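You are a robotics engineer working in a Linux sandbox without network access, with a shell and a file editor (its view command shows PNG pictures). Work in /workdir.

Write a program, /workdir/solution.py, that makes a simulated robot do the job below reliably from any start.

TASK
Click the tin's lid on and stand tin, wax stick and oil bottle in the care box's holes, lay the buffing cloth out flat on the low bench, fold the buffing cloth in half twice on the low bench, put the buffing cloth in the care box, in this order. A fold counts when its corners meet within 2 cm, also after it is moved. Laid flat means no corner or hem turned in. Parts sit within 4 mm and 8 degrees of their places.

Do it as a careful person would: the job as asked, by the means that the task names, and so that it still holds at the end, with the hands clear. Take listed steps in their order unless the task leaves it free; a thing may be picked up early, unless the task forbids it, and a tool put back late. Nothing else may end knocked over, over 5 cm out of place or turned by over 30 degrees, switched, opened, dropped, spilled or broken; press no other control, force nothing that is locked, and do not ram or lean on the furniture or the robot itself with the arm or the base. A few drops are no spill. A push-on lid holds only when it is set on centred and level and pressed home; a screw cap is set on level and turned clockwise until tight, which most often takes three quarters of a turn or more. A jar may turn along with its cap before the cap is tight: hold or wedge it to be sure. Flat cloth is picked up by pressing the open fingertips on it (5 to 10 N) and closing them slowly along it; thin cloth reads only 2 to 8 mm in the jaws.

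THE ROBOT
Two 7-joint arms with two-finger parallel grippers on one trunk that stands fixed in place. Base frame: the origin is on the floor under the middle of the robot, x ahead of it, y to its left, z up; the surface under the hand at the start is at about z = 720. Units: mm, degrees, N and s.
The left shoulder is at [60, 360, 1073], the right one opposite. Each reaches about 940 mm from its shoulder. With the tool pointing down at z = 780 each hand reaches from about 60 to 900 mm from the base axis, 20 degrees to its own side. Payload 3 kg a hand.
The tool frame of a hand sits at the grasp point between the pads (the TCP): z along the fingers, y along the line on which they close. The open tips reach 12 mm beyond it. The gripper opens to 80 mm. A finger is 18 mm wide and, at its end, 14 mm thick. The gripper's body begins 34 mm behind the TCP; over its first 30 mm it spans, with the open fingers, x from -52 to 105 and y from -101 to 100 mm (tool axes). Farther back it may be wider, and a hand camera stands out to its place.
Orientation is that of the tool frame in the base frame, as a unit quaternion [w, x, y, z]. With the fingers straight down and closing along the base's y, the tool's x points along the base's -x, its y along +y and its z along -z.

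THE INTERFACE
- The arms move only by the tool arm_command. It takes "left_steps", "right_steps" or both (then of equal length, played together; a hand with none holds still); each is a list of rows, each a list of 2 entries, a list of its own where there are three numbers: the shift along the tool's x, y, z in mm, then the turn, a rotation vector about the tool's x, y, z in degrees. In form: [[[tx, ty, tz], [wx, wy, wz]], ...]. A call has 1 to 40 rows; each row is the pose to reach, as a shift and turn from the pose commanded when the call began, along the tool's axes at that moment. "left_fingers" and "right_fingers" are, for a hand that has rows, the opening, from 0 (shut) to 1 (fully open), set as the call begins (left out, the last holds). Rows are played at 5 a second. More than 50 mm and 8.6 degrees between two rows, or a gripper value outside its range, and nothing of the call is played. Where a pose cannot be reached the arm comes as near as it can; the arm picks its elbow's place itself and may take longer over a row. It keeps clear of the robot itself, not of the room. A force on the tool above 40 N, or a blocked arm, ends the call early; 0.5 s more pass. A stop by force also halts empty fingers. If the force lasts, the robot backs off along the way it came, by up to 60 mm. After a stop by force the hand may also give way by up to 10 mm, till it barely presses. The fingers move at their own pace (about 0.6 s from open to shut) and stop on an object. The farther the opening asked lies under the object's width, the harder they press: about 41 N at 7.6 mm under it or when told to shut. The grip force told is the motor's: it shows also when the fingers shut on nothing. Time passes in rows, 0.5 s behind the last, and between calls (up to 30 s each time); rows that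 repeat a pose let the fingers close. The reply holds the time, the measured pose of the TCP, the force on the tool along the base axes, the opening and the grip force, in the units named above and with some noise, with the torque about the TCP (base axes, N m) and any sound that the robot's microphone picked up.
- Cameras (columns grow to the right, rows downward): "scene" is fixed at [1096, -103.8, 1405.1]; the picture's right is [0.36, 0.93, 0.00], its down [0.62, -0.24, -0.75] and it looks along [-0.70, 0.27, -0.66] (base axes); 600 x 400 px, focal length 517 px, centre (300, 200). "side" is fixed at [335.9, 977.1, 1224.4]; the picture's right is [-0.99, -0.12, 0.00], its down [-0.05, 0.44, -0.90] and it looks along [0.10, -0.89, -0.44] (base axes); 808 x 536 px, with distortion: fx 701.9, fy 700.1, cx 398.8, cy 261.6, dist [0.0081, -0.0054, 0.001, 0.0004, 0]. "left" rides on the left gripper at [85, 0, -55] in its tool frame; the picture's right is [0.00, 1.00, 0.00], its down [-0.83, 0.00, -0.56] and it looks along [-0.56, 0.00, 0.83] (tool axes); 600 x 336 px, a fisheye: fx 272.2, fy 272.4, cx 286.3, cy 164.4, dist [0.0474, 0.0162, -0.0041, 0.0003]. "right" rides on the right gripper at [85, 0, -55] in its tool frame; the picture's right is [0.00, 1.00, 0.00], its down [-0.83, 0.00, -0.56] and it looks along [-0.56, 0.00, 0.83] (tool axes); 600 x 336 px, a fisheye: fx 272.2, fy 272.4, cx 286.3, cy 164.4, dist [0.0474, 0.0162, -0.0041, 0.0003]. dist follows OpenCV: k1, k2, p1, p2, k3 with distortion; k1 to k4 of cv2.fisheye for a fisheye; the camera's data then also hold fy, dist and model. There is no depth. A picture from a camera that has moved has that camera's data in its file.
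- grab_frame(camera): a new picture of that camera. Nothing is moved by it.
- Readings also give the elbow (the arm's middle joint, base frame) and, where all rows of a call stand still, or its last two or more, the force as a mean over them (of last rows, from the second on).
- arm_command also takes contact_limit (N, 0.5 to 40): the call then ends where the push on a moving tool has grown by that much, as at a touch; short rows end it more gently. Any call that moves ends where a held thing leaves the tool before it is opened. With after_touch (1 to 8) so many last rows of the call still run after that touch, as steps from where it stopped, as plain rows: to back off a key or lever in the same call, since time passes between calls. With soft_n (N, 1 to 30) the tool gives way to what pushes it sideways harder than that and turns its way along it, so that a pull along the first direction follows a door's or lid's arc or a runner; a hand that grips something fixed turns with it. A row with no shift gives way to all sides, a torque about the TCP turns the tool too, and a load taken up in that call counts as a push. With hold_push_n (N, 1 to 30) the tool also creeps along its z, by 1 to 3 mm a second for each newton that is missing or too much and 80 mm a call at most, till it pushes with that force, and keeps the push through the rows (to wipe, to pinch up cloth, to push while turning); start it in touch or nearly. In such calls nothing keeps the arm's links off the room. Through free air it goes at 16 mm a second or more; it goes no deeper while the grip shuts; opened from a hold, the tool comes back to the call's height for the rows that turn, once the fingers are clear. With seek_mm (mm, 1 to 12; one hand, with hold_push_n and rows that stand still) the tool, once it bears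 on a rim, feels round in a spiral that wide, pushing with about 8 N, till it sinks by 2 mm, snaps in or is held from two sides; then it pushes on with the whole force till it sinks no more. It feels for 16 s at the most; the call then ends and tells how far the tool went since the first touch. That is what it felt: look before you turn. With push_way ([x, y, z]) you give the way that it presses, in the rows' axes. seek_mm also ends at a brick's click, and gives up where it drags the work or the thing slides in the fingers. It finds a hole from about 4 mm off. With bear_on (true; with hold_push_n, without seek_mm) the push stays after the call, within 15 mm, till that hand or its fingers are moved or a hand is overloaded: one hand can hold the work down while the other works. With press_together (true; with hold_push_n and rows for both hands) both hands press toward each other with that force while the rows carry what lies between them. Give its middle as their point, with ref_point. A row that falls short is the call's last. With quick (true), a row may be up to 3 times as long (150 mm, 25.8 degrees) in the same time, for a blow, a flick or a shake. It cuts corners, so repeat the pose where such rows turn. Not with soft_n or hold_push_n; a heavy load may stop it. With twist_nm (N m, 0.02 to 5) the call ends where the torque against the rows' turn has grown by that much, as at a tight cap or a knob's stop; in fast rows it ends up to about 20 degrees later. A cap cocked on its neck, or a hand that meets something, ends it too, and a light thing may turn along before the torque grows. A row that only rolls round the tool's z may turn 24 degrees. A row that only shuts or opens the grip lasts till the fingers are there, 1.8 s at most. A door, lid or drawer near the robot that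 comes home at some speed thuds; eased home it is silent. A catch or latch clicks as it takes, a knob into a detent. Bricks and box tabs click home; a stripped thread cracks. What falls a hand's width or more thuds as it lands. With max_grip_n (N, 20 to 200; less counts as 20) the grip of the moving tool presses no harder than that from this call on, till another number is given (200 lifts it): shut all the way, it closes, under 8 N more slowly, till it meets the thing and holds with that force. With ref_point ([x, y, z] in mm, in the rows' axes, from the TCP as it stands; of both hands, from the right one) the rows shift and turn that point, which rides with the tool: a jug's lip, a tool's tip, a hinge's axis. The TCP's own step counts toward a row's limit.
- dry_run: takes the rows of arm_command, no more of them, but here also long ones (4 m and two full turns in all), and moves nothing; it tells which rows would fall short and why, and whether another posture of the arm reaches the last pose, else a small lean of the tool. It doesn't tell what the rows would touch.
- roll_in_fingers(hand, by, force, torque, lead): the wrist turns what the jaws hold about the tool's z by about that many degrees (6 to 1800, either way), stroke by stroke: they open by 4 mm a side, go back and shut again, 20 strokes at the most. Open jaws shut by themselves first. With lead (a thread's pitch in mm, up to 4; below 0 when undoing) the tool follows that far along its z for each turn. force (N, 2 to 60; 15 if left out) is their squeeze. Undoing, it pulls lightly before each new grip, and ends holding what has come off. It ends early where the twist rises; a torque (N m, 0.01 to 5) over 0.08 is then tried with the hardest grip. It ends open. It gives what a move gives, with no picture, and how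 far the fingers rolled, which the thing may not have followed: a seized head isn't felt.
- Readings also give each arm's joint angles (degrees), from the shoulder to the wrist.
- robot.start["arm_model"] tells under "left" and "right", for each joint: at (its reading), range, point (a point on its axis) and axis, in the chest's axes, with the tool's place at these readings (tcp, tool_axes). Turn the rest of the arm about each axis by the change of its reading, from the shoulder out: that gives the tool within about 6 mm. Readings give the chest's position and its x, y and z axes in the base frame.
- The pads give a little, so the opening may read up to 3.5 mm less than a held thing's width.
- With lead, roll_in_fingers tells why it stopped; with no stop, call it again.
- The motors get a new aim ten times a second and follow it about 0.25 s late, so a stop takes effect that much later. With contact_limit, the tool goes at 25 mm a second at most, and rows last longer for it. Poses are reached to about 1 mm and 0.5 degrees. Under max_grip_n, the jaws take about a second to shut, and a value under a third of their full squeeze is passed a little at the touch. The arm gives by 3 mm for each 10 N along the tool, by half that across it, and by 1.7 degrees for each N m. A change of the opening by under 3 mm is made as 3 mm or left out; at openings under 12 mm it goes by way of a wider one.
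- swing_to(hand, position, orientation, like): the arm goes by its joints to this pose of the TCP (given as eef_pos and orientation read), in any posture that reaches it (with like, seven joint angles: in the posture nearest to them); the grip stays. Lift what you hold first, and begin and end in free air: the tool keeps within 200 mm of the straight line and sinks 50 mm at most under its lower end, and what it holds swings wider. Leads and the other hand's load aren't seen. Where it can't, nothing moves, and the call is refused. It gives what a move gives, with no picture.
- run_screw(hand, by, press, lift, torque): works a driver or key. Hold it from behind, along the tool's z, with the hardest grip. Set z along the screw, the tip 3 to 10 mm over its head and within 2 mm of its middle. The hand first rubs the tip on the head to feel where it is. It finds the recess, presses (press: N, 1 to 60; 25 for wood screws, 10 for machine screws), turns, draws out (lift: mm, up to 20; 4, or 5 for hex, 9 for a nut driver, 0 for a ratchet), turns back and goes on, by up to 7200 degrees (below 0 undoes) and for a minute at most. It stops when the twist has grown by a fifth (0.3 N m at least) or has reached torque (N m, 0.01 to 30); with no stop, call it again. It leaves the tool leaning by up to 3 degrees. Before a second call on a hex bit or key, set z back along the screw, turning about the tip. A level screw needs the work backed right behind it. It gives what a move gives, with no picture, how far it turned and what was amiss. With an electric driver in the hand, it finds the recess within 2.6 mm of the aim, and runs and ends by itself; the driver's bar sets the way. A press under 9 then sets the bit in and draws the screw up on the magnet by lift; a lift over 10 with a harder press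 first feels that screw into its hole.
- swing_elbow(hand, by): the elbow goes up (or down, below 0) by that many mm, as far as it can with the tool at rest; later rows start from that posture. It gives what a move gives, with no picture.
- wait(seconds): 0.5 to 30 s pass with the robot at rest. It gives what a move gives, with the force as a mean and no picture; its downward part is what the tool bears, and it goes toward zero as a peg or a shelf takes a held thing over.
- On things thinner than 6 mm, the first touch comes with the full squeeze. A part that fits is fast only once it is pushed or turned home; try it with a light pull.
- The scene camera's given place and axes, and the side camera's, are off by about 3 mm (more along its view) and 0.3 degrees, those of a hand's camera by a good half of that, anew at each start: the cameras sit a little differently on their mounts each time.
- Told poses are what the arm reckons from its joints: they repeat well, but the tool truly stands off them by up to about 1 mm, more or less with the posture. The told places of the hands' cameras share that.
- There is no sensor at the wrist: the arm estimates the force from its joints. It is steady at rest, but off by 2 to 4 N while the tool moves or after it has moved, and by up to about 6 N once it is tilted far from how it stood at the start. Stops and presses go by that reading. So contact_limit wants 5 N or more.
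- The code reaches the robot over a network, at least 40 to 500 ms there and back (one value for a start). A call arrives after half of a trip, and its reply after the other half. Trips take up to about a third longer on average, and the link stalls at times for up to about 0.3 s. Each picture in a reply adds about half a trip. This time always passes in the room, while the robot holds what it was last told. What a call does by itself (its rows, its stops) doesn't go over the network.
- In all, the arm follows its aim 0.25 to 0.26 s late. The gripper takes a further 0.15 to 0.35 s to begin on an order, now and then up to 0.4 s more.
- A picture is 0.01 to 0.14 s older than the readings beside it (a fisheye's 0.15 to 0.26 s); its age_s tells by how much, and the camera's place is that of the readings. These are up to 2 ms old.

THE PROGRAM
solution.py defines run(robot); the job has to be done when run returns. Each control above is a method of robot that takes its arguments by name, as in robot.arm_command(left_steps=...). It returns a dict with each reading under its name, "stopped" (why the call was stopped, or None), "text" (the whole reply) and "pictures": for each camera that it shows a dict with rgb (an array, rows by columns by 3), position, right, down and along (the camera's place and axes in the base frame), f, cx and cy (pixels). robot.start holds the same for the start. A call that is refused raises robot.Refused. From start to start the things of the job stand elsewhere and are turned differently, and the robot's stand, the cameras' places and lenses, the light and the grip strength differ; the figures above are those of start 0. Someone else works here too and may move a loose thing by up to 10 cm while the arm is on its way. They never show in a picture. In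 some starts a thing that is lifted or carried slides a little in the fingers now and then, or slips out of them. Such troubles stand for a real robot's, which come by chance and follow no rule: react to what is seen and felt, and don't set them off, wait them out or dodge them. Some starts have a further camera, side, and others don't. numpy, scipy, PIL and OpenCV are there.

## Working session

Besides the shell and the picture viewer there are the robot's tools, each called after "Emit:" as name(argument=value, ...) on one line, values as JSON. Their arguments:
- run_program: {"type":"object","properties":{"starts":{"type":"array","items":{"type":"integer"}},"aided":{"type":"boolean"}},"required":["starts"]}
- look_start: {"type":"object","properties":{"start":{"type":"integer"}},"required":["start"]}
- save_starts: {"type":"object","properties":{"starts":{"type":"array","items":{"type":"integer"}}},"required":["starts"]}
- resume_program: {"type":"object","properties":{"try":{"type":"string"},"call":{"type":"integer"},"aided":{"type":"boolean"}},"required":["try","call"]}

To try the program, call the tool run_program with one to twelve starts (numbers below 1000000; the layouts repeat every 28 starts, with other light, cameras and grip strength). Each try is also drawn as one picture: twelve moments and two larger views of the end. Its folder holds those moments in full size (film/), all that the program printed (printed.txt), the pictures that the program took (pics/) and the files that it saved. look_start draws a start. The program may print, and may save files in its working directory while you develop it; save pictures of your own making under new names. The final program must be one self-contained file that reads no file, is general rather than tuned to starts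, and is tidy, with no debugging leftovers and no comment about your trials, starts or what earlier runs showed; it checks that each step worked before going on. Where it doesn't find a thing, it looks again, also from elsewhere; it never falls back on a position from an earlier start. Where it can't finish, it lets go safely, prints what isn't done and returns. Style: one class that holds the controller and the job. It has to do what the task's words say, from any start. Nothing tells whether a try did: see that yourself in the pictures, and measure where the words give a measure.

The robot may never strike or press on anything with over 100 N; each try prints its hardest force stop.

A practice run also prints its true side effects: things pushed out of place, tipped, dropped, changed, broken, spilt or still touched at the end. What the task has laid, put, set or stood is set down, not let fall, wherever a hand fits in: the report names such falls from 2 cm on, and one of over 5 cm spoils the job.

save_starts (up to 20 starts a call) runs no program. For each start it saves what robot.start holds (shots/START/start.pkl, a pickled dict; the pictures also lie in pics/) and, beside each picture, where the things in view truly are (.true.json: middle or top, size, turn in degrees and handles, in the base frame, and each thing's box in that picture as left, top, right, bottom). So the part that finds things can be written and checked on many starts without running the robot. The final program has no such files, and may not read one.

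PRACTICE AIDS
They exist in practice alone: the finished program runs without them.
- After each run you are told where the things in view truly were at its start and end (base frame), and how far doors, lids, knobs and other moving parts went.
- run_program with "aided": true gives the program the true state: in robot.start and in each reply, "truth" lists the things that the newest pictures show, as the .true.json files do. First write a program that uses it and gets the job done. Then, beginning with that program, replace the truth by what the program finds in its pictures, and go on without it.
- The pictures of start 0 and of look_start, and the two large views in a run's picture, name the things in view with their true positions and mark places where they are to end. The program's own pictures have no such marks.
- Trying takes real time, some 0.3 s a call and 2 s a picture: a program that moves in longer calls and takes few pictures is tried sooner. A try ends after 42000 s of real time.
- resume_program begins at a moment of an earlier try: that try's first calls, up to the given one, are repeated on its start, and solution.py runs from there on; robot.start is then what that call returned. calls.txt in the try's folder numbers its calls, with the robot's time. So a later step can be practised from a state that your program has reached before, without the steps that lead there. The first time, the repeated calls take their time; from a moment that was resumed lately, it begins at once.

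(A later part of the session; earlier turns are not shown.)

```bash
cd /workdir && ls -la src dev runs | head -120 && wc -l src/*.py
```

```text
dev:
total 10292
drwxr-xr-x 5 agent agent    4096 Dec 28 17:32 .
drwxr-xr-x 9 agent agent    4096 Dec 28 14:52 ..
-rw-r--r-- 1 agent agent    3745 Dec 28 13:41 base0.py
-rw-r--r-- 1 agent agent    6917 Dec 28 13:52 base1.py
-rw-r--r-- 1 agent agent     515 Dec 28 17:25 boxtrack.py
-rwxr-xr-x 1 agent agent     150 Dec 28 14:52 build.sh
-rw-r--r-- 1 agent agent    1885 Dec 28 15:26 c1.py
-rw-r--r-- 1 agent agent    1837 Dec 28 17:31 c2.py
-rw-r--r-- 1 agent agent     891 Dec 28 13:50 cam.py
-rw-r--r-- 1 agent agent    1133 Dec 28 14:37 crop.py
-rw-r--r-- 1 agent agent   11845 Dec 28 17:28 d_see_old.py
-rw-r--r-- 1 agent agent     688 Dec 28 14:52 e1.py
-rw-r--r-- 1 agent agent     831 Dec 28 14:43 e2.py
-rw-r--r-- 1 agent agent    2619 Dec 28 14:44 e3.py
-rw-r--r-- 1 agent agent     751 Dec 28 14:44 e4.py
-rw-r--r-- 1 agent agent    1510 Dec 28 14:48 e5.py
-rw-r--r-- 1 agent agent    1371 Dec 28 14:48 e6.py
-rw-r--r-- 1 agent agent     685 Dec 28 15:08 e7.py
-rw-r--r-- 1 agent agent     977 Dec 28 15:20 e8.py
-rw-r--r-- 1 agent agent     893 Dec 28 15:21 e9.py
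-rw-r--r-- 1 agent agent     439 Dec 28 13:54 f3.py
-rw-r--r-- 1 agent agent    1920 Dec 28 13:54 fake.py
-rw-r--r-- 1 agent agent    5344 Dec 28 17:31 fake2.py
-rw-r--r-- 1 agent agent    2148 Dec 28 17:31 fake3.py
-rw-r--r-- 1 agent agent    1113 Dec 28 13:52 k2.py
-rw-r--r-- 1 agent agent     789 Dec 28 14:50 k3.py
-rw-r--r-- 1 agent agent    2346 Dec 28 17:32 k4.py
-rw-r--r-- 1 agent agent    3414 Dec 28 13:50 kin.py
-rw-r--r-- 1 agent agent    1610 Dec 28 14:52 lib.py
-rw-r--r-- 1 agent agent 1342126 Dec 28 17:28 m.png
-rw-r--r-- 1 agent agent 1960105 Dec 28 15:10 m1.png
-rw-r--r-- 1 agent agent     813 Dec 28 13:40 mont.py
-rw-r--r-- 1 agent agent    1201 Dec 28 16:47 pin.py
-rw-r--r-- 1 agent agent     789 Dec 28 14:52 r1.py
-rw-r--r-- 1 agent agent     351 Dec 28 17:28 rawm.py
-rw-r--r-- 1 agent agent 3003105 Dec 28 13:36 scene_0.png
-rw-r--r-- 1 agent agent 2982161 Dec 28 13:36 scene_1.png
-rw-r--r-- 1 agent agent 1017366 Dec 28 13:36 scene_2.png
-rw-r--r-- 1 agent agent    1261 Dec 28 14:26 show.py
drwxr-xr-x 2 agent agent    4096 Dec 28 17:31 src_009
-rw-r--r-- 1 agent agent    1236 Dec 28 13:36 summ.py
-rw-r--r-- 1 agent agent     956 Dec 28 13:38 t1.py
-rw-r--r-- 1 agent agent    1007 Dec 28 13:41 t2.py
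-rw-r--r-- 1 agent agent    3331 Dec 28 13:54 t3.py
-rw-r--r-- 1 agent agent    1362 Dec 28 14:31 t4.py
drwxr-xr-x 2 agent agent    4096 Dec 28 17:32 tmp
drwxr-xr-x 2 agent agent    4096 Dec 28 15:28 tmp2
-rw-r--r-- 1 agent agent    1576 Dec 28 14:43 train.py
-rw-r--r-- 1 agent agent     365 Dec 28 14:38 v1.py
-rw-r--r-- 1 agent agent     687 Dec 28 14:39 v2.py
-rw-r--r-- 1 agent agent    1561 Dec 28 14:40 v3.py
-rw-r--r-- 1 agent agent    1456 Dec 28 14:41 v4.py
-rw-r--r-- 1 agent agent     452 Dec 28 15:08 v5.py
-rw-r--r-- 1 agent agent     918 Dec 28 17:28 w1.py
-rw-r--r-- 1 agent agent    1066 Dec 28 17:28 w2.py

runs:
total 204
drwxr-xr-x 51 agent agent 4096 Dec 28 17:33 .
drwxr-xr-x  9 agent agent 4096 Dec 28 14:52 ..
drwxr-xr-x  3 agent agent 4096 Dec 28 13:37 003_start4
drwxr-xr-x  4 agent agent 4096 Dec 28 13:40 004_start0
drwxr-xr-x  4 agent agent 4096 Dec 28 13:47 005_start0
drwxr-xr-x  4 agent agent 4096 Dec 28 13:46 005_start5
drwxr-xr-x  4 agent agent 4096 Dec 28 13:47 005_start6
drwxr-xr-x  4 agent agent 4096 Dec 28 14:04 006_start0
drwxr-xr-x  4 agent agent 4096 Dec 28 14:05 006_start1
drwxr-xr-x  4 agent agent 4096 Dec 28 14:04 006_start10
drwxr-xr-x  4 agent agent 4096 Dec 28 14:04 006_start11
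drwxr-xr-x  4 agent agent 4096 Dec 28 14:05 006_start13
drwxr-xr-x  4 agent agent 4096 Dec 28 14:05 006_start14
drwxr-xr-x  4 agent agent 4096 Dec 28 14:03 006_start4
drwxr-xr-x  4 agent agent 4096 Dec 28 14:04 006_start5
drwxr-xr-x  4 agent agent 4096 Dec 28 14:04 006_start6
drwxr-xr-x  4 agent agent 4096 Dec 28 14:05 006_start7
drwxr-xr-x  4 agent agent 4096 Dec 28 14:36 007_start19
drwxr-xr-x  4 agent agent 4096 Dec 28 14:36 007_start2
drwxr-xr-x  4 agent agent 4096 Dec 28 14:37 007_start20
drwxr-xr-x  4 agent agent 4096 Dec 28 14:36 007_start22
drwxr-xr-x  4 agent agent 4096 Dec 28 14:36 007_start23
drwxr-xr-x  4 agent agent 4096 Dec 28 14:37 007_start3
drwxr-xr-x  4 agent agent 4096 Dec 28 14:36 007_start4
drwxr-xr-x  4 agent agent 4096 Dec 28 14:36 007_start7
drwxr-xr-x  4 agent agent 4096 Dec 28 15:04 008_start28
drwxr-xr-x  4 agent agent 4096 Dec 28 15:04 008_start30
drwxr-xr-x  4 agent agent 4096 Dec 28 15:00 008_start31
drwxr-xr-x  4 agent agent 4096 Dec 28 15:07 008_start32
drwxr-xr-x  4 agent agent 4096 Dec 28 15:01 008_start33
drwxr-xr-x  4 agent agent 4096 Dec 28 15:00 008_start35
drwxr-xr-x  4 agent agent 4096 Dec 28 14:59 008_start47
drwxr-xr-x  4 agent agent 4096 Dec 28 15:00 008_start48
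drwxr-xr-x  4 agent agent 4096 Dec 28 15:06 008_start51
drwxr-xr-x  4 agent agent 4096 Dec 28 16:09 009_start56
drwxr-xr-x  4 agent agent 4096 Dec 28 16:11 009_start58
drwxr-xr-x  4 agent agent 4096 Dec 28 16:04 009_start59
drwxr-xr-x  4 agent agent 4096 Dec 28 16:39 009_start60
drwxr-xr-x  4 agent agent 4096 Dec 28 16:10 009_start61
drwxr-xr-x  4 agent agent 4096 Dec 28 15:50 009_start63
drwxr-xr-x  4 agent agent 4096 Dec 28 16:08 009_start65
drwxr-xr-x  4 agent agent 4096 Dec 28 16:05 009_start66
drwxr-xr-x  4 agent agent 4096 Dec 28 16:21 009_start67
drwxr-xr-x  4 agent agent 4096 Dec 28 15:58 009_start75
drwxr-xr-x  4 agent agent 4096 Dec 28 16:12 009_start76
drwxr-xr-x  4 agent agent 4096 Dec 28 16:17 009_start79
drwxr-xr-x  4 agent agent 4096 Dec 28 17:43 010_start0
drwxr-xr-x  4 agent agent 4096 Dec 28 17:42 010_start17
drwxr-xr-x  4 agent agent 4096 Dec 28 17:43 010_start2
drwxr-xr-x  4 agent agent 4096 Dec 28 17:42 010_start5
drwxr-xr-x  4 agent agent 4096 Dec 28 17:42 010_start9

src:
total 100
drwxr-xr-x 2 agent agent  4096 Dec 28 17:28 .
drwxr-xr-x 9 agent agent  4096 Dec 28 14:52 ..
-rw-r--r-- 1 agent agent  2028 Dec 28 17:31 a_head.py
-rw-r--r-- 1 agent agent   265 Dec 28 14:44 b_colours.py
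-rw-r--r-- 1 agent agent  1901 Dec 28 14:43 c_geom.py
-rw-r--r-- 1 agent agent  2451 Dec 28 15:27 c_geom2.py
   40 src/a_head.py
    4 src/b_colours.py
   56 src/c_geom.py
   54 src/c_geom2.py
  249 src/d_see.py
   67 src/e_sheet.py
  150 src/f_ctl.py
  331 src/g_rigid.py
  293 src/h_cloth.py
   35 src/i_job.py
   32 src/z_dev.py
 1311 total
```

```bash
cd /workdir && cat src/a_head.py src/b_colours.py src/c_geom.py src/c_geom2.py
```

```text
"""Packs a wood care box: lid on the tin; tin, wax stick and oil bottle into their holes;
the buffing cloth laid flat, folded twice and put in. Units: mm, degrees, N; base frame."""
from functools import lru_cache
from types import SimpleNamespace

import cv2
import numpy as np
from scipy.optimize import minimize
from scipy.spatial.transform import Rotation

UP = np.array([0.0, 0.0, 1.0])
SHOULDER = {'left': np.array([60.0, 360.0]), 'right': np.array([60.0, -360.0])}
CAMERA_AT = np.array([85.0, 0.0, -55.0])
CAMERA_ALONG = np.array([-0.5616, 0.0, 0.8275])

# Heights of the bench, the board and the parts of the box.
BENCH, BOARD, FLOOR, INSERT, RIM = 720.0, 737.0, 743.0, 761.0, 777.0

# Holes in the box's own frame: x, y and half the width.
HOLES = {'tin': (-65.5, 116.0, 27.8), 'stick': (9.8, 116.0, 11.3), 'bottle': (72.0, 116.0, 19.4)}

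# Outlines from the middle of the foot to the middle of the top: radius, height and colour up to there.
PROFILES = {
    'lid': [(27.5, 0, 'green'), (27.5, 11, 'green'), (0, 12, 'green')],
    'bottle': [(18, 0, 'glass'), (18, 18, 'glass'), (18, 53, 'grey'), (18, 65, 'glass'), (15, 72, 'glass'),
               (9.5, 77, 'glass'), (9.5, 92, 'cap'), (0, 92, 'cap')],
    'open tin': [(26, 0, 'mirror'), (26, 3, 'grey'), (26, 22, 'green'), (26, 34, 'grey'), (24, 34, 'grey'),
                 (0, 34, 'polish')],
    'tin': [(26, 0, 'mirror'), (26, 3, 'grey'), (26, 22, 'green'), (26, 26, 'grey'), (27.5, 26, 'green'),
            (27.5, 37, 'green'), (0, 38, 'green')],
    'stick': [(10, 0, 'wax'), (10, 23, 'wax'), (10, 50, 'grey'), (10, 57, 'wax'), (7.5, 62, 'wax'), (0, 62, 'wax')],
}
TELLTALES = {'lid': ('green',), 'bottle': ('glass',), 'open tin': ('polish', 'green'), 'tin': ('green',),
             'stick': ('wax',)}

# How high over a thing's foot the grasp point goes.
GRIP_HEIGHT = {'lid': 15, 'bottle': 65, 'open tin': 26, 'tin': 41, 'stick': 54}

# Side of the square cloth, and how far inside a hem the middle of a pinching finger goes.
CLOTH, INSET = 350.0, 14.0

# Hue, its tolerance and the least saturation, all measured from the colour of the bench.
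COLOURS = {'polish': (-76, 11, 0.3), 'wax': (-58, 11, 0.23), 'glass': (-44, 13, 0.18), 'green': (190, 38, 0.15),
           'cap': (124, 30, 0.13), 'cloth': (143, 16, 0.33)}


def unit(v):
    return np.asarray(v, float) / np.linalg.norm(v)


def turn(axis, degrees):
    return Rotation.from_rotvec(unit(axis) * degrees, degrees=True).as_matrix()


def heading(degrees):
    return np.array([np.cos(np.radians(degrees)), np.sin(np.radians(degrees)), 0.0])


def azimuth(v):
    return np.degrees(np.arctan2(v[1], v[0]))


def wrap(degrees, period=360):
    return (degrees + period / 2) % period - period / 2


def angle_between(a, b):
    return np.degrees(Rotation.from_matrix(a.T @ b).magnitude())


def at(xy, z):
    return np.array([xy[0], xy[1], z], float)


def tool(camera_side, lean=0.0, toward=None):
    """Fingers down with the camera toward an azimuth; the tips then lean toward another (default: the same)."""
    down = np.column_stack([heading(camera_side), heading(camera_side - 90), -UP])
    return turn(heading((camera_side if toward is None else toward) - 90), lean) @ down


def project(picture, points):
    """Pixels (column, row) of points in a hand camera's fisheye picture."""
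    axes = np.array([picture['right'], picture['down'], picture['along']], np.float32)
    c = (points - picture['position']).astype(np.float32) @ axes.T
    r = np.hypot(c[..., 0], c[..., 1]) + 1e-6
    t = np.arctan2(r, c[..., 2])
    k1, k2, k3, k4 = (float(k) for k in picture['dist'])
    t2 = t * t
    s = t * (1 + t2 * (k1 + t2 * (k2 + t2 * (k3 + t2 * k4)))) / r
    return np.stack([picture['cx'] + picture['f'] * c[..., 0] * s, picture['cy'] + picture['fy'] * c[..., 1] * s], -1)


def sample(image, pixels):
    return cv2.remap(image, pixels.astype(np.float32), None, cv2.INTER_LINEAR)


def grid(low, high, z, step):
    """Points of a level plane; rows run along x and columns along y."""
    x, y = np.meshgrid(np.arange(low[0], high[0], step), np.arange(low[1], high[1], step), indexing='ij')
    return np.stack([x, y, np.full(x.shape, float(z))], -1)


def twist(hand, position, axes):
    """Splits a tool's turn into its lean (a rotation vector) and its camera's azimuth, unwound as the wrist needs."""
    normal = np.cross(-UP, axes[:, 2])
    lean = normal / max(np.linalg.norm(normal), 1e-9) * np.degrees(np.arccos(np.clip(-axes[2, 2], -1, 1)))
    side = azimuth(Rotation.from_rotvec(-lean, degrees=True).apply(axes[:, 0]))
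    middle = wrist_middle(hand, position)
    return lean, middle + wrap(side - middle)


def wrist_middle(hand, position):
    """The camera's azimuth with the last joint in the middle of its range."""
    return azimuth(position[:2] - SHOULDER[hand]) + (135 if hand == 'left' else 225)


def extension(hand, pose):
    """How far the wrist stands from the shoulder; the arm works well from about 230 to 710 mm."""
    back = pose[0] - 207 * pose[1][:, 2] - at(SHOULDER[hand], 1073)
    along = back @ pose[1][:, 2]
    return np.hypot(along, np.linalg.norm(back - along * pose[1][:, 2]) - 88)


def at_ease(hand, pose):
    return 230 < extension(hand, pose) < 712 and abs(twist(hand, *pose)[1] - wrist_middle(hand, pose[0])) < 150


def rows_needed(hand, start, end, step, pace):
    (lean0, side0), (lean1, side1) = twist(hand, *start), twist(hand, *end)
    degrees = np.linalg.norm(lean1 - lean0) + abs(side1 - side0)
    return max(1, int(np.ceil(max(np.linalg.norm(end[0] - start[0]) / step, degrees / pace))))


def between(hand, start, end, count):
    (lean0, side0), (lean1, side1) = twist(hand, *start), twist(hand, *end)
    return [(start[0] + t * (end[0] - start[0]),
             Rotation.from_rotvec(lean0 + t * (lean1 - lean0), degrees=True).as_matrix()
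             @ tool(side0 + t * (side1 - side0))) for t in np.arange(1, count + 1) / count]


def raised(pose, by):
    return pose[0] + by * UP, pose[1]


def hand_gap(pose, opening, points):
    """The least distance between some points and the hand, which is taken as a few boxes."""
    half = opening / 2
    boxes = np.array([[(-23, 0, -100), (23, 101, -34)], [(-52, 0, -84), (-22, 17, -44)],
                      [(72, 0, -85), (112, 22, -47)], [(-55, 0, -280), (55, 55, -100)],
                      [(-9, half, -12), (9, half + 14, 12)], [(-11, half, -34), (11, half + 27, -12)]])
    local = (points - pose[0]) @ pose[1]
    local[:, 1] = abs(local[:, 1])
    beyond = np.maximum(np.maximum(boxes[:, :1] - local, local - boxes[:, 1:]), 0)
    return np.linalg.norm(beyond, axis=2).min()
```

```bash
cd /workdir && cat src/f_ctl.py
```

```text
class CareBoxJob:
    """The controller of both arms, and the job."""

    def __init__(self, robot):
        self.robot = robot
        self.reading = robot.start
        self.aim = {hand: self.pose(hand) for hand in SHOULDER}
        self.white = {hand: bench_tint(robot.start['pictures'][hand]) for hand in SHOULDER}
        self.camera_error = {hand: np.zeros(2) for hand in SHOULDER}
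        self.box = None
        self.bench = None
        self.things = {}
        self.load = None
        self.sounds = ''
        self.lid_on = False

    # ---------------------------------------------------------------- arms and cameras

    def pose(self, hand):
        w, x, y, z = self.reading[hand + '_orientation']
        return np.array(self.reading[hand + '_eef_pos'], float), Rotation.from_quat([x, y, z, w]).as_matrix()

    def opening(self, hand):
        return self.reading[hand + '_opening']

    def rows(self, hand, path):
        position, axes = self.aim[hand]
        return [[((p - position) @ axes).tolist(), Rotation.from_matrix(axes.T @ a).as_rotvec(degrees=True).tolist()]
                for p, a in path]

    def play(self, paths, fingers=None, **options):
        """Plays a list of poses for each hand; tells whether a touch ended it. Any other stop is an error."""
        feeling = 'contact_limit' in options or 'hold_push_n' in options
        for first in range(0, len(next(iter(paths.values()))), 40):
            call = {hand + '_steps': self.rows(hand, path[first:first + 40]) for hand, path in paths.items()}
            call.update({hand + '_fingers': width / 80 for hand, width in (fingers or {}).items()})
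            self.reading = self.robot.arm_command(**call, **options)
            self.sounds += str(self.reading.get('heard') or '')
            stopped, short = self.reading['stopped'], any('out of reach' in key for key in self.reading)
            dev_call(self, paths, first, options)  #D
            for hand, path in paths.items():
                (position, axes), (goal, goal_axes) = self.pose(hand), path[first:first + 40][-1]
                if stopped or feeling or np.linalg.norm(position - goal) > 2:
                    self.aim[hand] = position, axes
                else:
                    self.aim[hand] = goal, goal_axes
            if stopped and 'left the tool' in stopped:
                self.load = None
            elif stopped and feeling:
                return True
            if stopped or short:
                raise RuntimeError(stopped or 'an arm fell short')
        return False

    def move(self, *legs, step=45, pace=8, rest=0, fingers=None, **options):
        """Goes straight through the legs, each of which gives a pose for one hand or both."""
        paths = {hand: [self.aim[hand]] for leg in legs for hand in leg}
        for leg in legs:
            ends = {hand: leg.get(hand, path[-1]) for hand, path in paths.items()}
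            count = max(rows_needed(hand, paths[hand][-1], end, step, pace) for hand, end in ends.items())
            for hand, end in ends.items():
                paths[hand] += between(hand, paths[hand][-1], end, count)
        return self.play({hand: path[1:] + path[-1:] * rest for hand, path in paths.items()}, fingers, **options)

    def stay(self, hands, rows, width=None, **options):
        fingers = None if width is None else {hand: width for hand in hands}
        return self.play({hand: [self.aim[hand]] * rows for hand in hands}, fingers, **options)

    def settle(self, hand, pose, **options):
        """Moves to a pose in free air and takes out what the arm misses it by."""
        self.move({hand: pose}, rest=2, **options)
        if np.linalg.norm(self.pose(hand)[0] - pose[0]) > 0.4:
            self.aim[hand] = self.pose(hand)
            self.move({hand: pose}, rest=1)

    def swing(self, hand, pose):
        """Goes through free air to a pose, and arrives with the elbow up."""
        reach = azimuth(pose[0][:2] - SHOULDER[hand])
        roll = twist(hand, *pose)[1] - 180 - reach
        sign = 1 if hand == 'right' else -1
        x, y, z, w = Rotation.from_matrix(pose[1]).as_quat().tolist()
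        self.reading = self.robot.swing_to(hand=hand, position=pose[0].tolist(), orientation=[w, x, y, z],
                                           like=[float(sign * reach), 20, 0, 110, 0, 60, float(-sign * roll)])
        dev_call(self, {hand: [pose]}, 0, {'swing': 1})  #D
        self.aim[hand] = self.pose(hand)
        if self.reading['stopped']:
            raise RuntimeError(self.reading['stopped'])

    def can_follow(self, hand, poses):
        if not all(at_ease(hand, pose) for pose in poses):
            return False
        path = [self.aim[hand]]
        for pose in poses:
            path += between(hand, path[-1], pose, min(rows_needed(hand, path[-1], pose, 200, 40), 39 // len(poses)))
        reply = self.robot.dry_run(**{hand + '_steps': self.rows(hand, path[1:])})
        dev_dry(self, hand, poses, reply)  #D
        return not any('fall short' in key for key in reply)

    def picture(self, hand):
        reply = self.robot.grab_frame(camera=hand)
        picture = dict(reply['pictures'][hand])
        across, down = self.camera_error[hand]
        picture['position'] = picture['position'] + across * picture['right'] + down * picture['down']
        dev_picture(self, hand, picture, reply)  #D
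        return prepare(picture, self.white[hand], self.pose(hand), self.opening(hand))

    @staticmethod
    def viewpoint(target, distance, side=180, slant=0):
        """The pose from which a hand's camera looks at a point from above, or by a slant from its own side."""
        axes = tool(side, 34 - slant)
        return target - axes @ (distance * CAMERA_ALONG + CAMERA_AT), axes

    def look(self, hand, pose):
        self.move({hand: pose}, rest=2, fingers=None if self.load else {hand: 80})
        return self.picture(hand)

    def overlook(self, target, distance, side=90):
        """A picture of a point by the left camera, from as nearly above as the arm allows."""
        poses = [self.viewpoint(target, distance, side, slant) for slant in range(0, 60, 5)]
        return self.look('left', next((pose for pose in poses if extension('left', pose) < 680), poses[-1]))

    def rise(self, hand, z):
        position, axes = self.aim[hand]
        if position[2] < z - 1:
            away = position[:2] - SHOULDER[hand]
            clear = SHOULDER[hand] + unit(away) * np.clip(np.linalg.norm(away), 400, 720)
            self.move({hand: (at(position, min(z, max(position[2], 830))), axes)}, {hand: (at(clear, z), axes)})

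    def park(self, hand):
        self.rise(hand, 950)
        self.swing(hand, (at(SHOULDER[hand] + (440, 0), 1100), tool(180)))

    def unwind(self, hand):
        """Brings an arm whose elbow has wandered back into a plain posture."""
        joints = self.reading[hand + '_joint angles']
        if max(abs(joints[2]), abs(joints[4])) > 25:
            self.rise(hand, 950)
            position, axes = self.aim[hand]
            away = SHOULDER[hand] + 540 * unit(position[:2] - SHOULDER[hand])
            self.swing(hand, (at(away, 1000), tool(150 if hand == 'left' else 260)))

    def raise_elbows(self):
        """Lifts an elbow that has wandered sideways, with the tool at rest."""
        for hand in SHOULDER:
            if abs(self.reading[hand + '_joint angles'][2]) > 20:
                self.reading = self.robot.swing_elbow(hand=hand, by=200)
                dev_call(self, {hand: [self.aim[hand]]}, 0, {'elbow': 1})  #D
                self.aim[hand] = self.pose(hand)
```

```bash
cd /workdir && cat src/h_cloth.py
```

```text
    # ---------------------------------------------------------------- handling the cloth

    def free_edge(self):
        """The y from which on the cloth lies well clear of the board."""
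        return max(self.in_box(x, 270, 0)[1] for x in (-135, 135)) + 22

    def see_cloth(self):
        """The outline of the cloth on the bench, from high above."""
        self.raise_elbows()
        pictures = []
        for spots in (((20, 440), (110, 360)), ((0, 50), (230, 200), (150, 650))):
            pictures += [self.overlook(self.bench + (x, y, 0), 470) for x, y in spots]
            try:
                return cloth_outline(pictures, self.bench + (130, 350, 0), 600, 2)
            except RuntimeError:
                continue
        raise RuntimeError('the cloth was not found')

    def holds_cloth(self, hand):
        return 1 < self.opening(hand) < 25

    @staticmethod
    def reaching(hand, point, side, least=0):
        """A hand at a point with its camera to one side, leaning no more than its reach asks.
        Low down it leans only so that both fingertips stay level."""
        toward = azimuth(point[:2] - SHOULDER[hand]) + (180 if extension(hand, (point, tool(side))) < 400 else 0)
        level = side + 180 if least else toward + wrap(side - toward, 180)
        toward = level + wrap(toward - level) * np.clip((point[2] - 765) / 60, 0, 1)
        for lean in range(least, 25 if point[2] < 765 else 80, 2):
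            pose = point, tool(side, lean, toward)
            if (228 if point[2] < RIM else 255) < extension(hand, pose) < 703:
                break
        return pose

    def line(self, right, span, along=90):
        """Both hands with the cloth between them, the left one so far from the right toward an azimuth."""
        return {'right': self.reaching('right', right, along + 180, 18 if span < 200 else 0),
                'left': self.reaching('left', right + span * heading(along), along)}

    def lifted(self, hands, by):
        return {hand: raised(self.aim[hand], by) for hand in hands}

    def pinch(self, poses, width):
        """Presses the open fingertips on the cloth and shuts them; gives the hands that then hold nothing."""
        self.move({hand: raised(pose, 42) for hand, pose in poses.items()},
                  {hand: raised(pose, 6) for hand, pose in poses.items()}, step=30, fingers=dict.fromkeys(poses, width))
        self.stay(poses, 7, hold_push_n=DEV.press)
        self.stay(poses, 2, 0, hold_push_n=DEV.press)
        self.move(self.lifted(poses, 18), step=9, fingers=dict.fromkeys(poses, 0))
        return [hand for hand in poses if not self.holds_cloth(hand)]

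    def let_go(self, hands, width, press=False):
        """Opens the fingers and lifts them off. If they press meanwhile, they smooth out the pleat that they held."""
        if press:
            self.stay(hands, 5, hold_push_n=6)
        try:
            self.stay(hands, 2, width)
        except RuntimeError:
            self.move(self.lifted(hands, 8))
            self.stay(hands, 2, width)
        self.move(self.lifted(hands, 70), step=20)

    def take_hems(self, hems, layers=1):
        """Pinches hems, closing along them. A hand's hem is given by the way into the cloth across it, the way along it,
        and its ends: with one end it is pinched next to that, with two in its middle."""
        hems, grips = dict(hems), {}

        def pose(hand, inset, z):
            inward, onward, ends = hems[hand]
            point = np.mean(ends, 0) + (DEV.w / 2 + 8) * onward * (len(ends) == 1) + inset * inward
            return self.reaching(hand, at(point, z), azimuth(-inward), 18 if layers > 1 and hand == 'right' else 0)
        for deeper in (0, 4, 8):
            insets = {hand: INSET + deeper + (8 if layers > 1 and hand == 'left' else 0) for hand in hems}
            self.move({hand: raised(pose(hand, insets[hand], BENCH), 108) for hand in hems}, rest=2,
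                      fingers=dict.fromkeys(hems, 60))
            self.raise_elbows()
            for hand, (inward, onward, ends) in hems.items():
                picture = self.picture(hand)
                for k, end in enumerate(ends):
                    ends[k] = corner(cloth_outline([picture], end, 75, 1), azimuth((2 * k - 1) * onward - inward)).point
                    if np.linalg.norm(ends[k] - end) > 45:
                        raise RuntimeError('the cloth is no longer in its place')
                grips[hand] = pose(hand, insets[hand], BENCH + 12 + 2 * layers)
            missed = self.pinch({hand: grips[hand] for hand in hems}, DEV.w)
            for hand in hems:  #D
                self.picture(hand)  #D
            hems = {hand: hems[hand] for hand in missed}
            if not hems:
                return {hand: grip[0] for hand, grip in grips.items()}
            self.let_go(hems, DEV.w)
        raise RuntimeError('the cloth cannot be pinched')

    def take_sides(self, corners, layers=1):
        """Both hands pinch the cloth's sides: next to the near corners, or in the middle if all four are given.
        Tells how far apart they hold it."""
        across = unit(corners[1] - corners[0] + (corners[2] - corners[3] if len(corners) > 2 else 0))
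        onward = np.cross(across, UP)
        grips = self.take_hems({'right': (across, onward, list(corners[::3])),
                                'left': (-across, onward, list(corners[1:3]))}, layers)
        return np.linalg.norm(grips['left'] - grips['right'])

    def lay(self, end, way, hang, span, along=90, travel=None, first=()):
        """Lets the hanging cloth down so that it trails flat behind the hands, which go toward an azimuth till the right
        one is at the given end. They keep it taut: nearly level at first, and steeply at last."""
        legs = []
        for t in np.linspace(1, 0, 7):
            point = end + t * (hang + 15) * UP - t * t * (travel or hang + 45) * heading(way)
            inward = heading(way) * np.sign((SHOULDER['right'] - point[:2]) @ heading(way)[:2])
            reach = np.interp(point[2], (760, 850, 950), (835, 885, 912))
            back = next((d for d in range(0, 400, 3)
                         if np.linalg.norm((point + d * inward)[:2] - SHOULDER['right']) < reach), 0)
            legs.append(self.line(point + back * inward, span, along))
        self.move(*first, legs[0], step=35, rest=1)
        self.raise_elbows()
        self.move(*legs[1:], step=25)

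    def withdraw_right(self):
        position, axes = self.aim['right']
        away = at((430, min(self.bench[1] - 20, position[1])), 1020)
        self.move({'right': self.reaching('right', at(position, max(position[2], 900)), azimuth(axes[:, 0]))},
                  {'right': (away, tool(260))})

    def drop_cloth(self):
        """Lowers what the hands hold of the cloth on to the free part of the bench, and lets go."""
        self.stay(SHOULDER, 2)
        holding = [hand for hand in SHOULDER if self.holds_cloth(hand)]
        self.move({hand: self.reaching(hand, at(position, max(position[2], 1000)), azimuth(axes[:, 0]))
                   for hand, (position, axes) in self.aim.items()},
                  fingers={hand: 80 for hand in SHOULDER if hand not in holding})
        self.raise_elbows()
        span = min(np.linalg.norm(self.aim['left'][0] - self.aim['right'][0]), 300) if len(holding) == 2 else 300
        if 'right' in holding:
            hands = self.line(at((420, self.free_edge() + 30), 1000), span)
            self.move(hands, {hand: self.line(at((520, self.free_edge() + 30), 770), span)[hand] for hand in holding})
        elif holding:
            self.withdraw_right()
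            self.move(*({'left': (self.bench + point, tool(90))} for point in ((-40, 450, 380), (100, 520, 50))))
        self.let_go(list(SHOULDER), 80)
        self.withdraw_right()

    # ---------------------------------------------------------------- laying the cloth flat

    def hang_heap(self, outline):
        """The left hand takes the heap by an end and holds it up."""
        poses = []
        for end in sorted(outline[::6], key=lambda point: -np.linalg.norm(point - outline.mean(0))):
            inward = unit(outline[np.linalg.norm(outline - end, axis=1) < 50].mean(0) - end)
            point = at(end + 20 * inward, terrain(self.box, end + 20 * inward) + 14)
            x, y, _ = point - self.bench
            if x > -160 and y < 690 and 330 < np.linalg.norm(point[:2] - SHOULDER['left']) < 770:
                poses.append((point, tool(120 + wrap(azimuth(inward) - 120, 180))))
        pose = next(filter(None, (self.choose('left', None, poses[k:k + 4], 50, poses[k][0][2] - 14)
                                  for k in range(0, len(poses), 4))), None)
        if pose is None:
            raise RuntimeError('the left hand cannot get at the cloth')
        self.move({'left': (at(pose[0], 900), pose[1])})
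        if self.pinch({'left': pose}, 50):
            raise RuntimeError('the heap was missed')
        top = at((480, min(self.bench[1] + 470, 360)), 1400)
        self.move({'left': raised(self.aim['left'], 150)},
                  {'left': (top, tool(90)), 'right': self.facing(at(top, 1080), 80, 370)}, rest=2, fingers={'right': 80})

    @staticmethod
    def facing(point, way, distance):
        """The pose from which the right camera looks level at a point."""
        axes = tool(way + 180, 56, way)
        return point - axes @ (distance * CAMERA_ALONG + CAMERA_AT), axes

    def catch_lowest_corner(self):
        """The right hand takes the lowest tip of the hanging cloth, which is a corner; tells how low it hung."""
        top, picture = self.aim['left'][0], self.picture('right')
        sight = lowest_sight(picture)
        tip = picture['position'] + sight * np.linalg.norm((top - picture['position'])[:2]) / np.linalg.norm(sight[:2])
        lift = np.clip(985 - tip[2], -120, 60)
        self.move({'left': raised(self.aim['left'], lift), 'right': self.facing(tip + lift * UP, 95, 270)}, rest=2)
        tip = tip + lift * UP
        for _ in range(3):
            pictures = [self.look('right', self.facing(tip, way, 270)) for way in (95, 45, 70)]
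            origins, sights = np.array([p['position'] for p in pictures]), np.array([lowest_sight(p) for p in pictures])
            tip, miss = meeting(origins, sights)
            tip[2] = (origins + sights * np.einsum('ij,ij->i', tip - origins, sights)[:, None])[:, 2].min()
            log('    tip', tip.round(), 'miss %.1f' % miss)  #D
            if np.linalg.norm((tip - top)[:2]) > 160 or tip[2] < 900:
                break
            grip, axes = tip + 13 * UP + 3 * heading(80), tool(260, 90, 80)
            self.move({'right': (grip - 110 * heading(80), axes)}, {'right': (grip, axes)}, step=30)
            self.stay(['right'], 3, 0)
            if self.holds_cloth('right'):
                return np.linalg.norm(self.aim['left'][0] - grip)
            self.move({'right': (grip - 130 * heading(80), axes)}, fingers={'right': 80})
        raise RuntimeError('the lowest corner of the cloth was not caught')

    def near_end(self, hang):
        """Where the right hand ends when it lays cloth toward the robot: as far out as its reach allows."""
        y = self.free_edge() + INSET
        farthest = SHOULDER['right'][0] + np.sqrt(max(912 ** 2 - (y - SHOULDER['right'][1]) ** 2, 0))
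        return np.array([np.clip(farthest - hang - 45, self.bench[0] - 145, 410), y, BENCH + 17])

    def take_next_corner(self, length):
        """Lays the cloth down between both hands, so that a second corner points outward, and takes that."""
        span = length - 15
        along = 90 - np.degrees(np.arccos(min(375 / span, 1)))
        self.lay(raised((self.near_end(330), None), 25)[0], 180, 300, span, along, travel=370)
        self.let_go(['left'], 80)
        held = at(self.aim['right'][0], BENCH + 2)
        middle = held + 200 * heading(along) + 200 * heading(along - 90)
        outline = cloth_outline([self.look('left', self.viewpoint(middle, 420, 90, 20))], middle, 300, 2)
        apex = corner(outline, along - 90).point
        log('    apex', apex.round(), 'from held %.0f' % np.linalg.norm(held - apex), 'length %.0f' % length)  #D
        if not 250 < np.linalg.norm(held - apex) < 390:
            raise RuntimeError('no neighbouring corner came out')
        hem = unit(held - apex)
        self.take_hems({'left': (hem, np.cross(hem, UP), [apex])})

    def lay_outward(self):
        """Stretches the held hem and lets the cloth down away from the robot, so that its free corners lie near."""
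        start = self.near_end(400) + (0, 0, 345)
        self.move(self.lifted(SHOULDER, 90), self.line(start + (60, 0, 0), 285), step=35, rest=1)
        self.move({'left': (self.aim['left'][0] + (0, 55, 0), self.aim['left'][1])}, step=5, contact_limit=5)
        span = self.aim['left'][0][1] - self.aim['right'][0][1] - 10
        log('    span %.0f' % span)  #D
        self.lay(start + (360, 0, -325), 0, 315, span, travel=380)
        self.let_go(list(SHOULDER), 60)

    def lay_inward(self):
        """Lets the cloth down toward the robot, so that it lies flat."""
        hang = CLOTH - DEV.w - 8
        self.lay(self.near_end(hang), 180, hang, CLOTH - 2 * INSET + 2, first=[self.lifted(SHOULDER, 90)])
        self.let_go(list(SHOULDER), DEV.w, press=True)

    def flatten(self):
        """Lays the cloth flat, and gives its corners."""
        for _ in range(DEV.rounds):
            outline = self.see_cloth()
            corners, stray = quad(outline)
            log('  sheet area %.2f' % (area(outline) / CLOTH ** 2), sides(corners).round(), 'stray %.0f' % stray)  #D
            if abs(sides(corners) - CLOTH).max() < 22 and stray < 16:
                return corners
            right, left = corner(outline, 225), corner(outline, 135)
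            try:
                if area(outline) > 0.4 * CLOTH ** 2 and 270 < np.linalg.norm(left.point - right.point) < 375:
                    self.take_sides([right.point, left.point])
                    self.lay_inward() if right.clean and left.clean else self.lay_outward()
                else:
                    self.hang_heap(outline)
                    self.take_next_corner(self.catch_lowest_corner())
                    self.lay_outward()
                self.withdraw_right()
            except RuntimeError as error:
                log('ERROR', error)  #D
                self.drop_cloth()
        raise RuntimeError('the cloth does not come to lie flat')

    # ---------------------------------------------------------------- folding the cloth and putting it in

    def lay_doubled(self, end, way, span, along, first):
        """Lays down cloth that hangs by its middle, and tips the crease over as the fingers open."""
        self.lay(end, way, (CLOTH - DEV.w) / 2, span, along, first=first)
        if DEV.wipe:
            self.move({hand: (position + 28 * heading(way), axes) for hand, (position, axes) in self.aim.items()},
                      step=7, fingers=dict.fromkeys(SHOULDER, 30))
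        self.let_go(list(SHOULDER), 30)
        self.withdraw_right()

    def fold_once(self, corners):
        """Lifts the flat cloth by its middle line, and lays it down doubled, lengthwise away from the robot."""
        span = CLOTH - 2 * INSET + 2
        self.take_sides(corners)
        middle = (self.aim['left'][0] + self.aim['right'][0]) / 2
        along = azimuth(self.aim['left'][0] - self.aim['right'][0])
        first = [self.line(at(middle - span / 2 * heading(a), z), span, a)
                 for a, z in ((along, 830), (along, 935), (60, 935), (30, 935))]
        end = np.array([max(self.bench[0] - 165, 335), self.free_edge() + 18, BENCH + 21])
        self.lay_doubled(end, 270, span, 0, first)

    def fold_again(self, corners):
        """Lifts the halved cloth by its middle, and lays it down with the new crease toward the robot."""
        span = self.take_sides(corners, 2)
        along = azimuth(self.aim['left'][0] - self.aim['right'][0])
        first = [self.line(at(self.aim['right'][0], z), span, along) for z in (830, 935)]
        self.lay_doubled(np.array([390, self.free_edge() + INSET + 5, BENCH + 25]), 180, span, 90, first)

    def put_in_box(self, corners):
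        """Takes the folded cloth next to its crease, and lets it down flat into the box."""
        span = self.take_sides(corners[:2], 4)
        hang, along = CLOTH / 2 - DEV.w - 8, azimuth(self.box.axes[:, 1])
        end = self.in_box(-57, -41 - span / 2, FLOOR + 24)
        first = [self.line(at(self.aim['right'][0] + (x, 0, 0), z), span) for x, z in ((50, 830), (80, 1005))]
        first.append(self.line(at(end + 150 * self.box.axes[:, 0], 1005), span, along))
        self.lay(end, along + 90, hang, span, along, travel=150, first=first)
        self.let_go(list(SHOULDER), DEV.w, press=True)
        self.withdraw_right()
```

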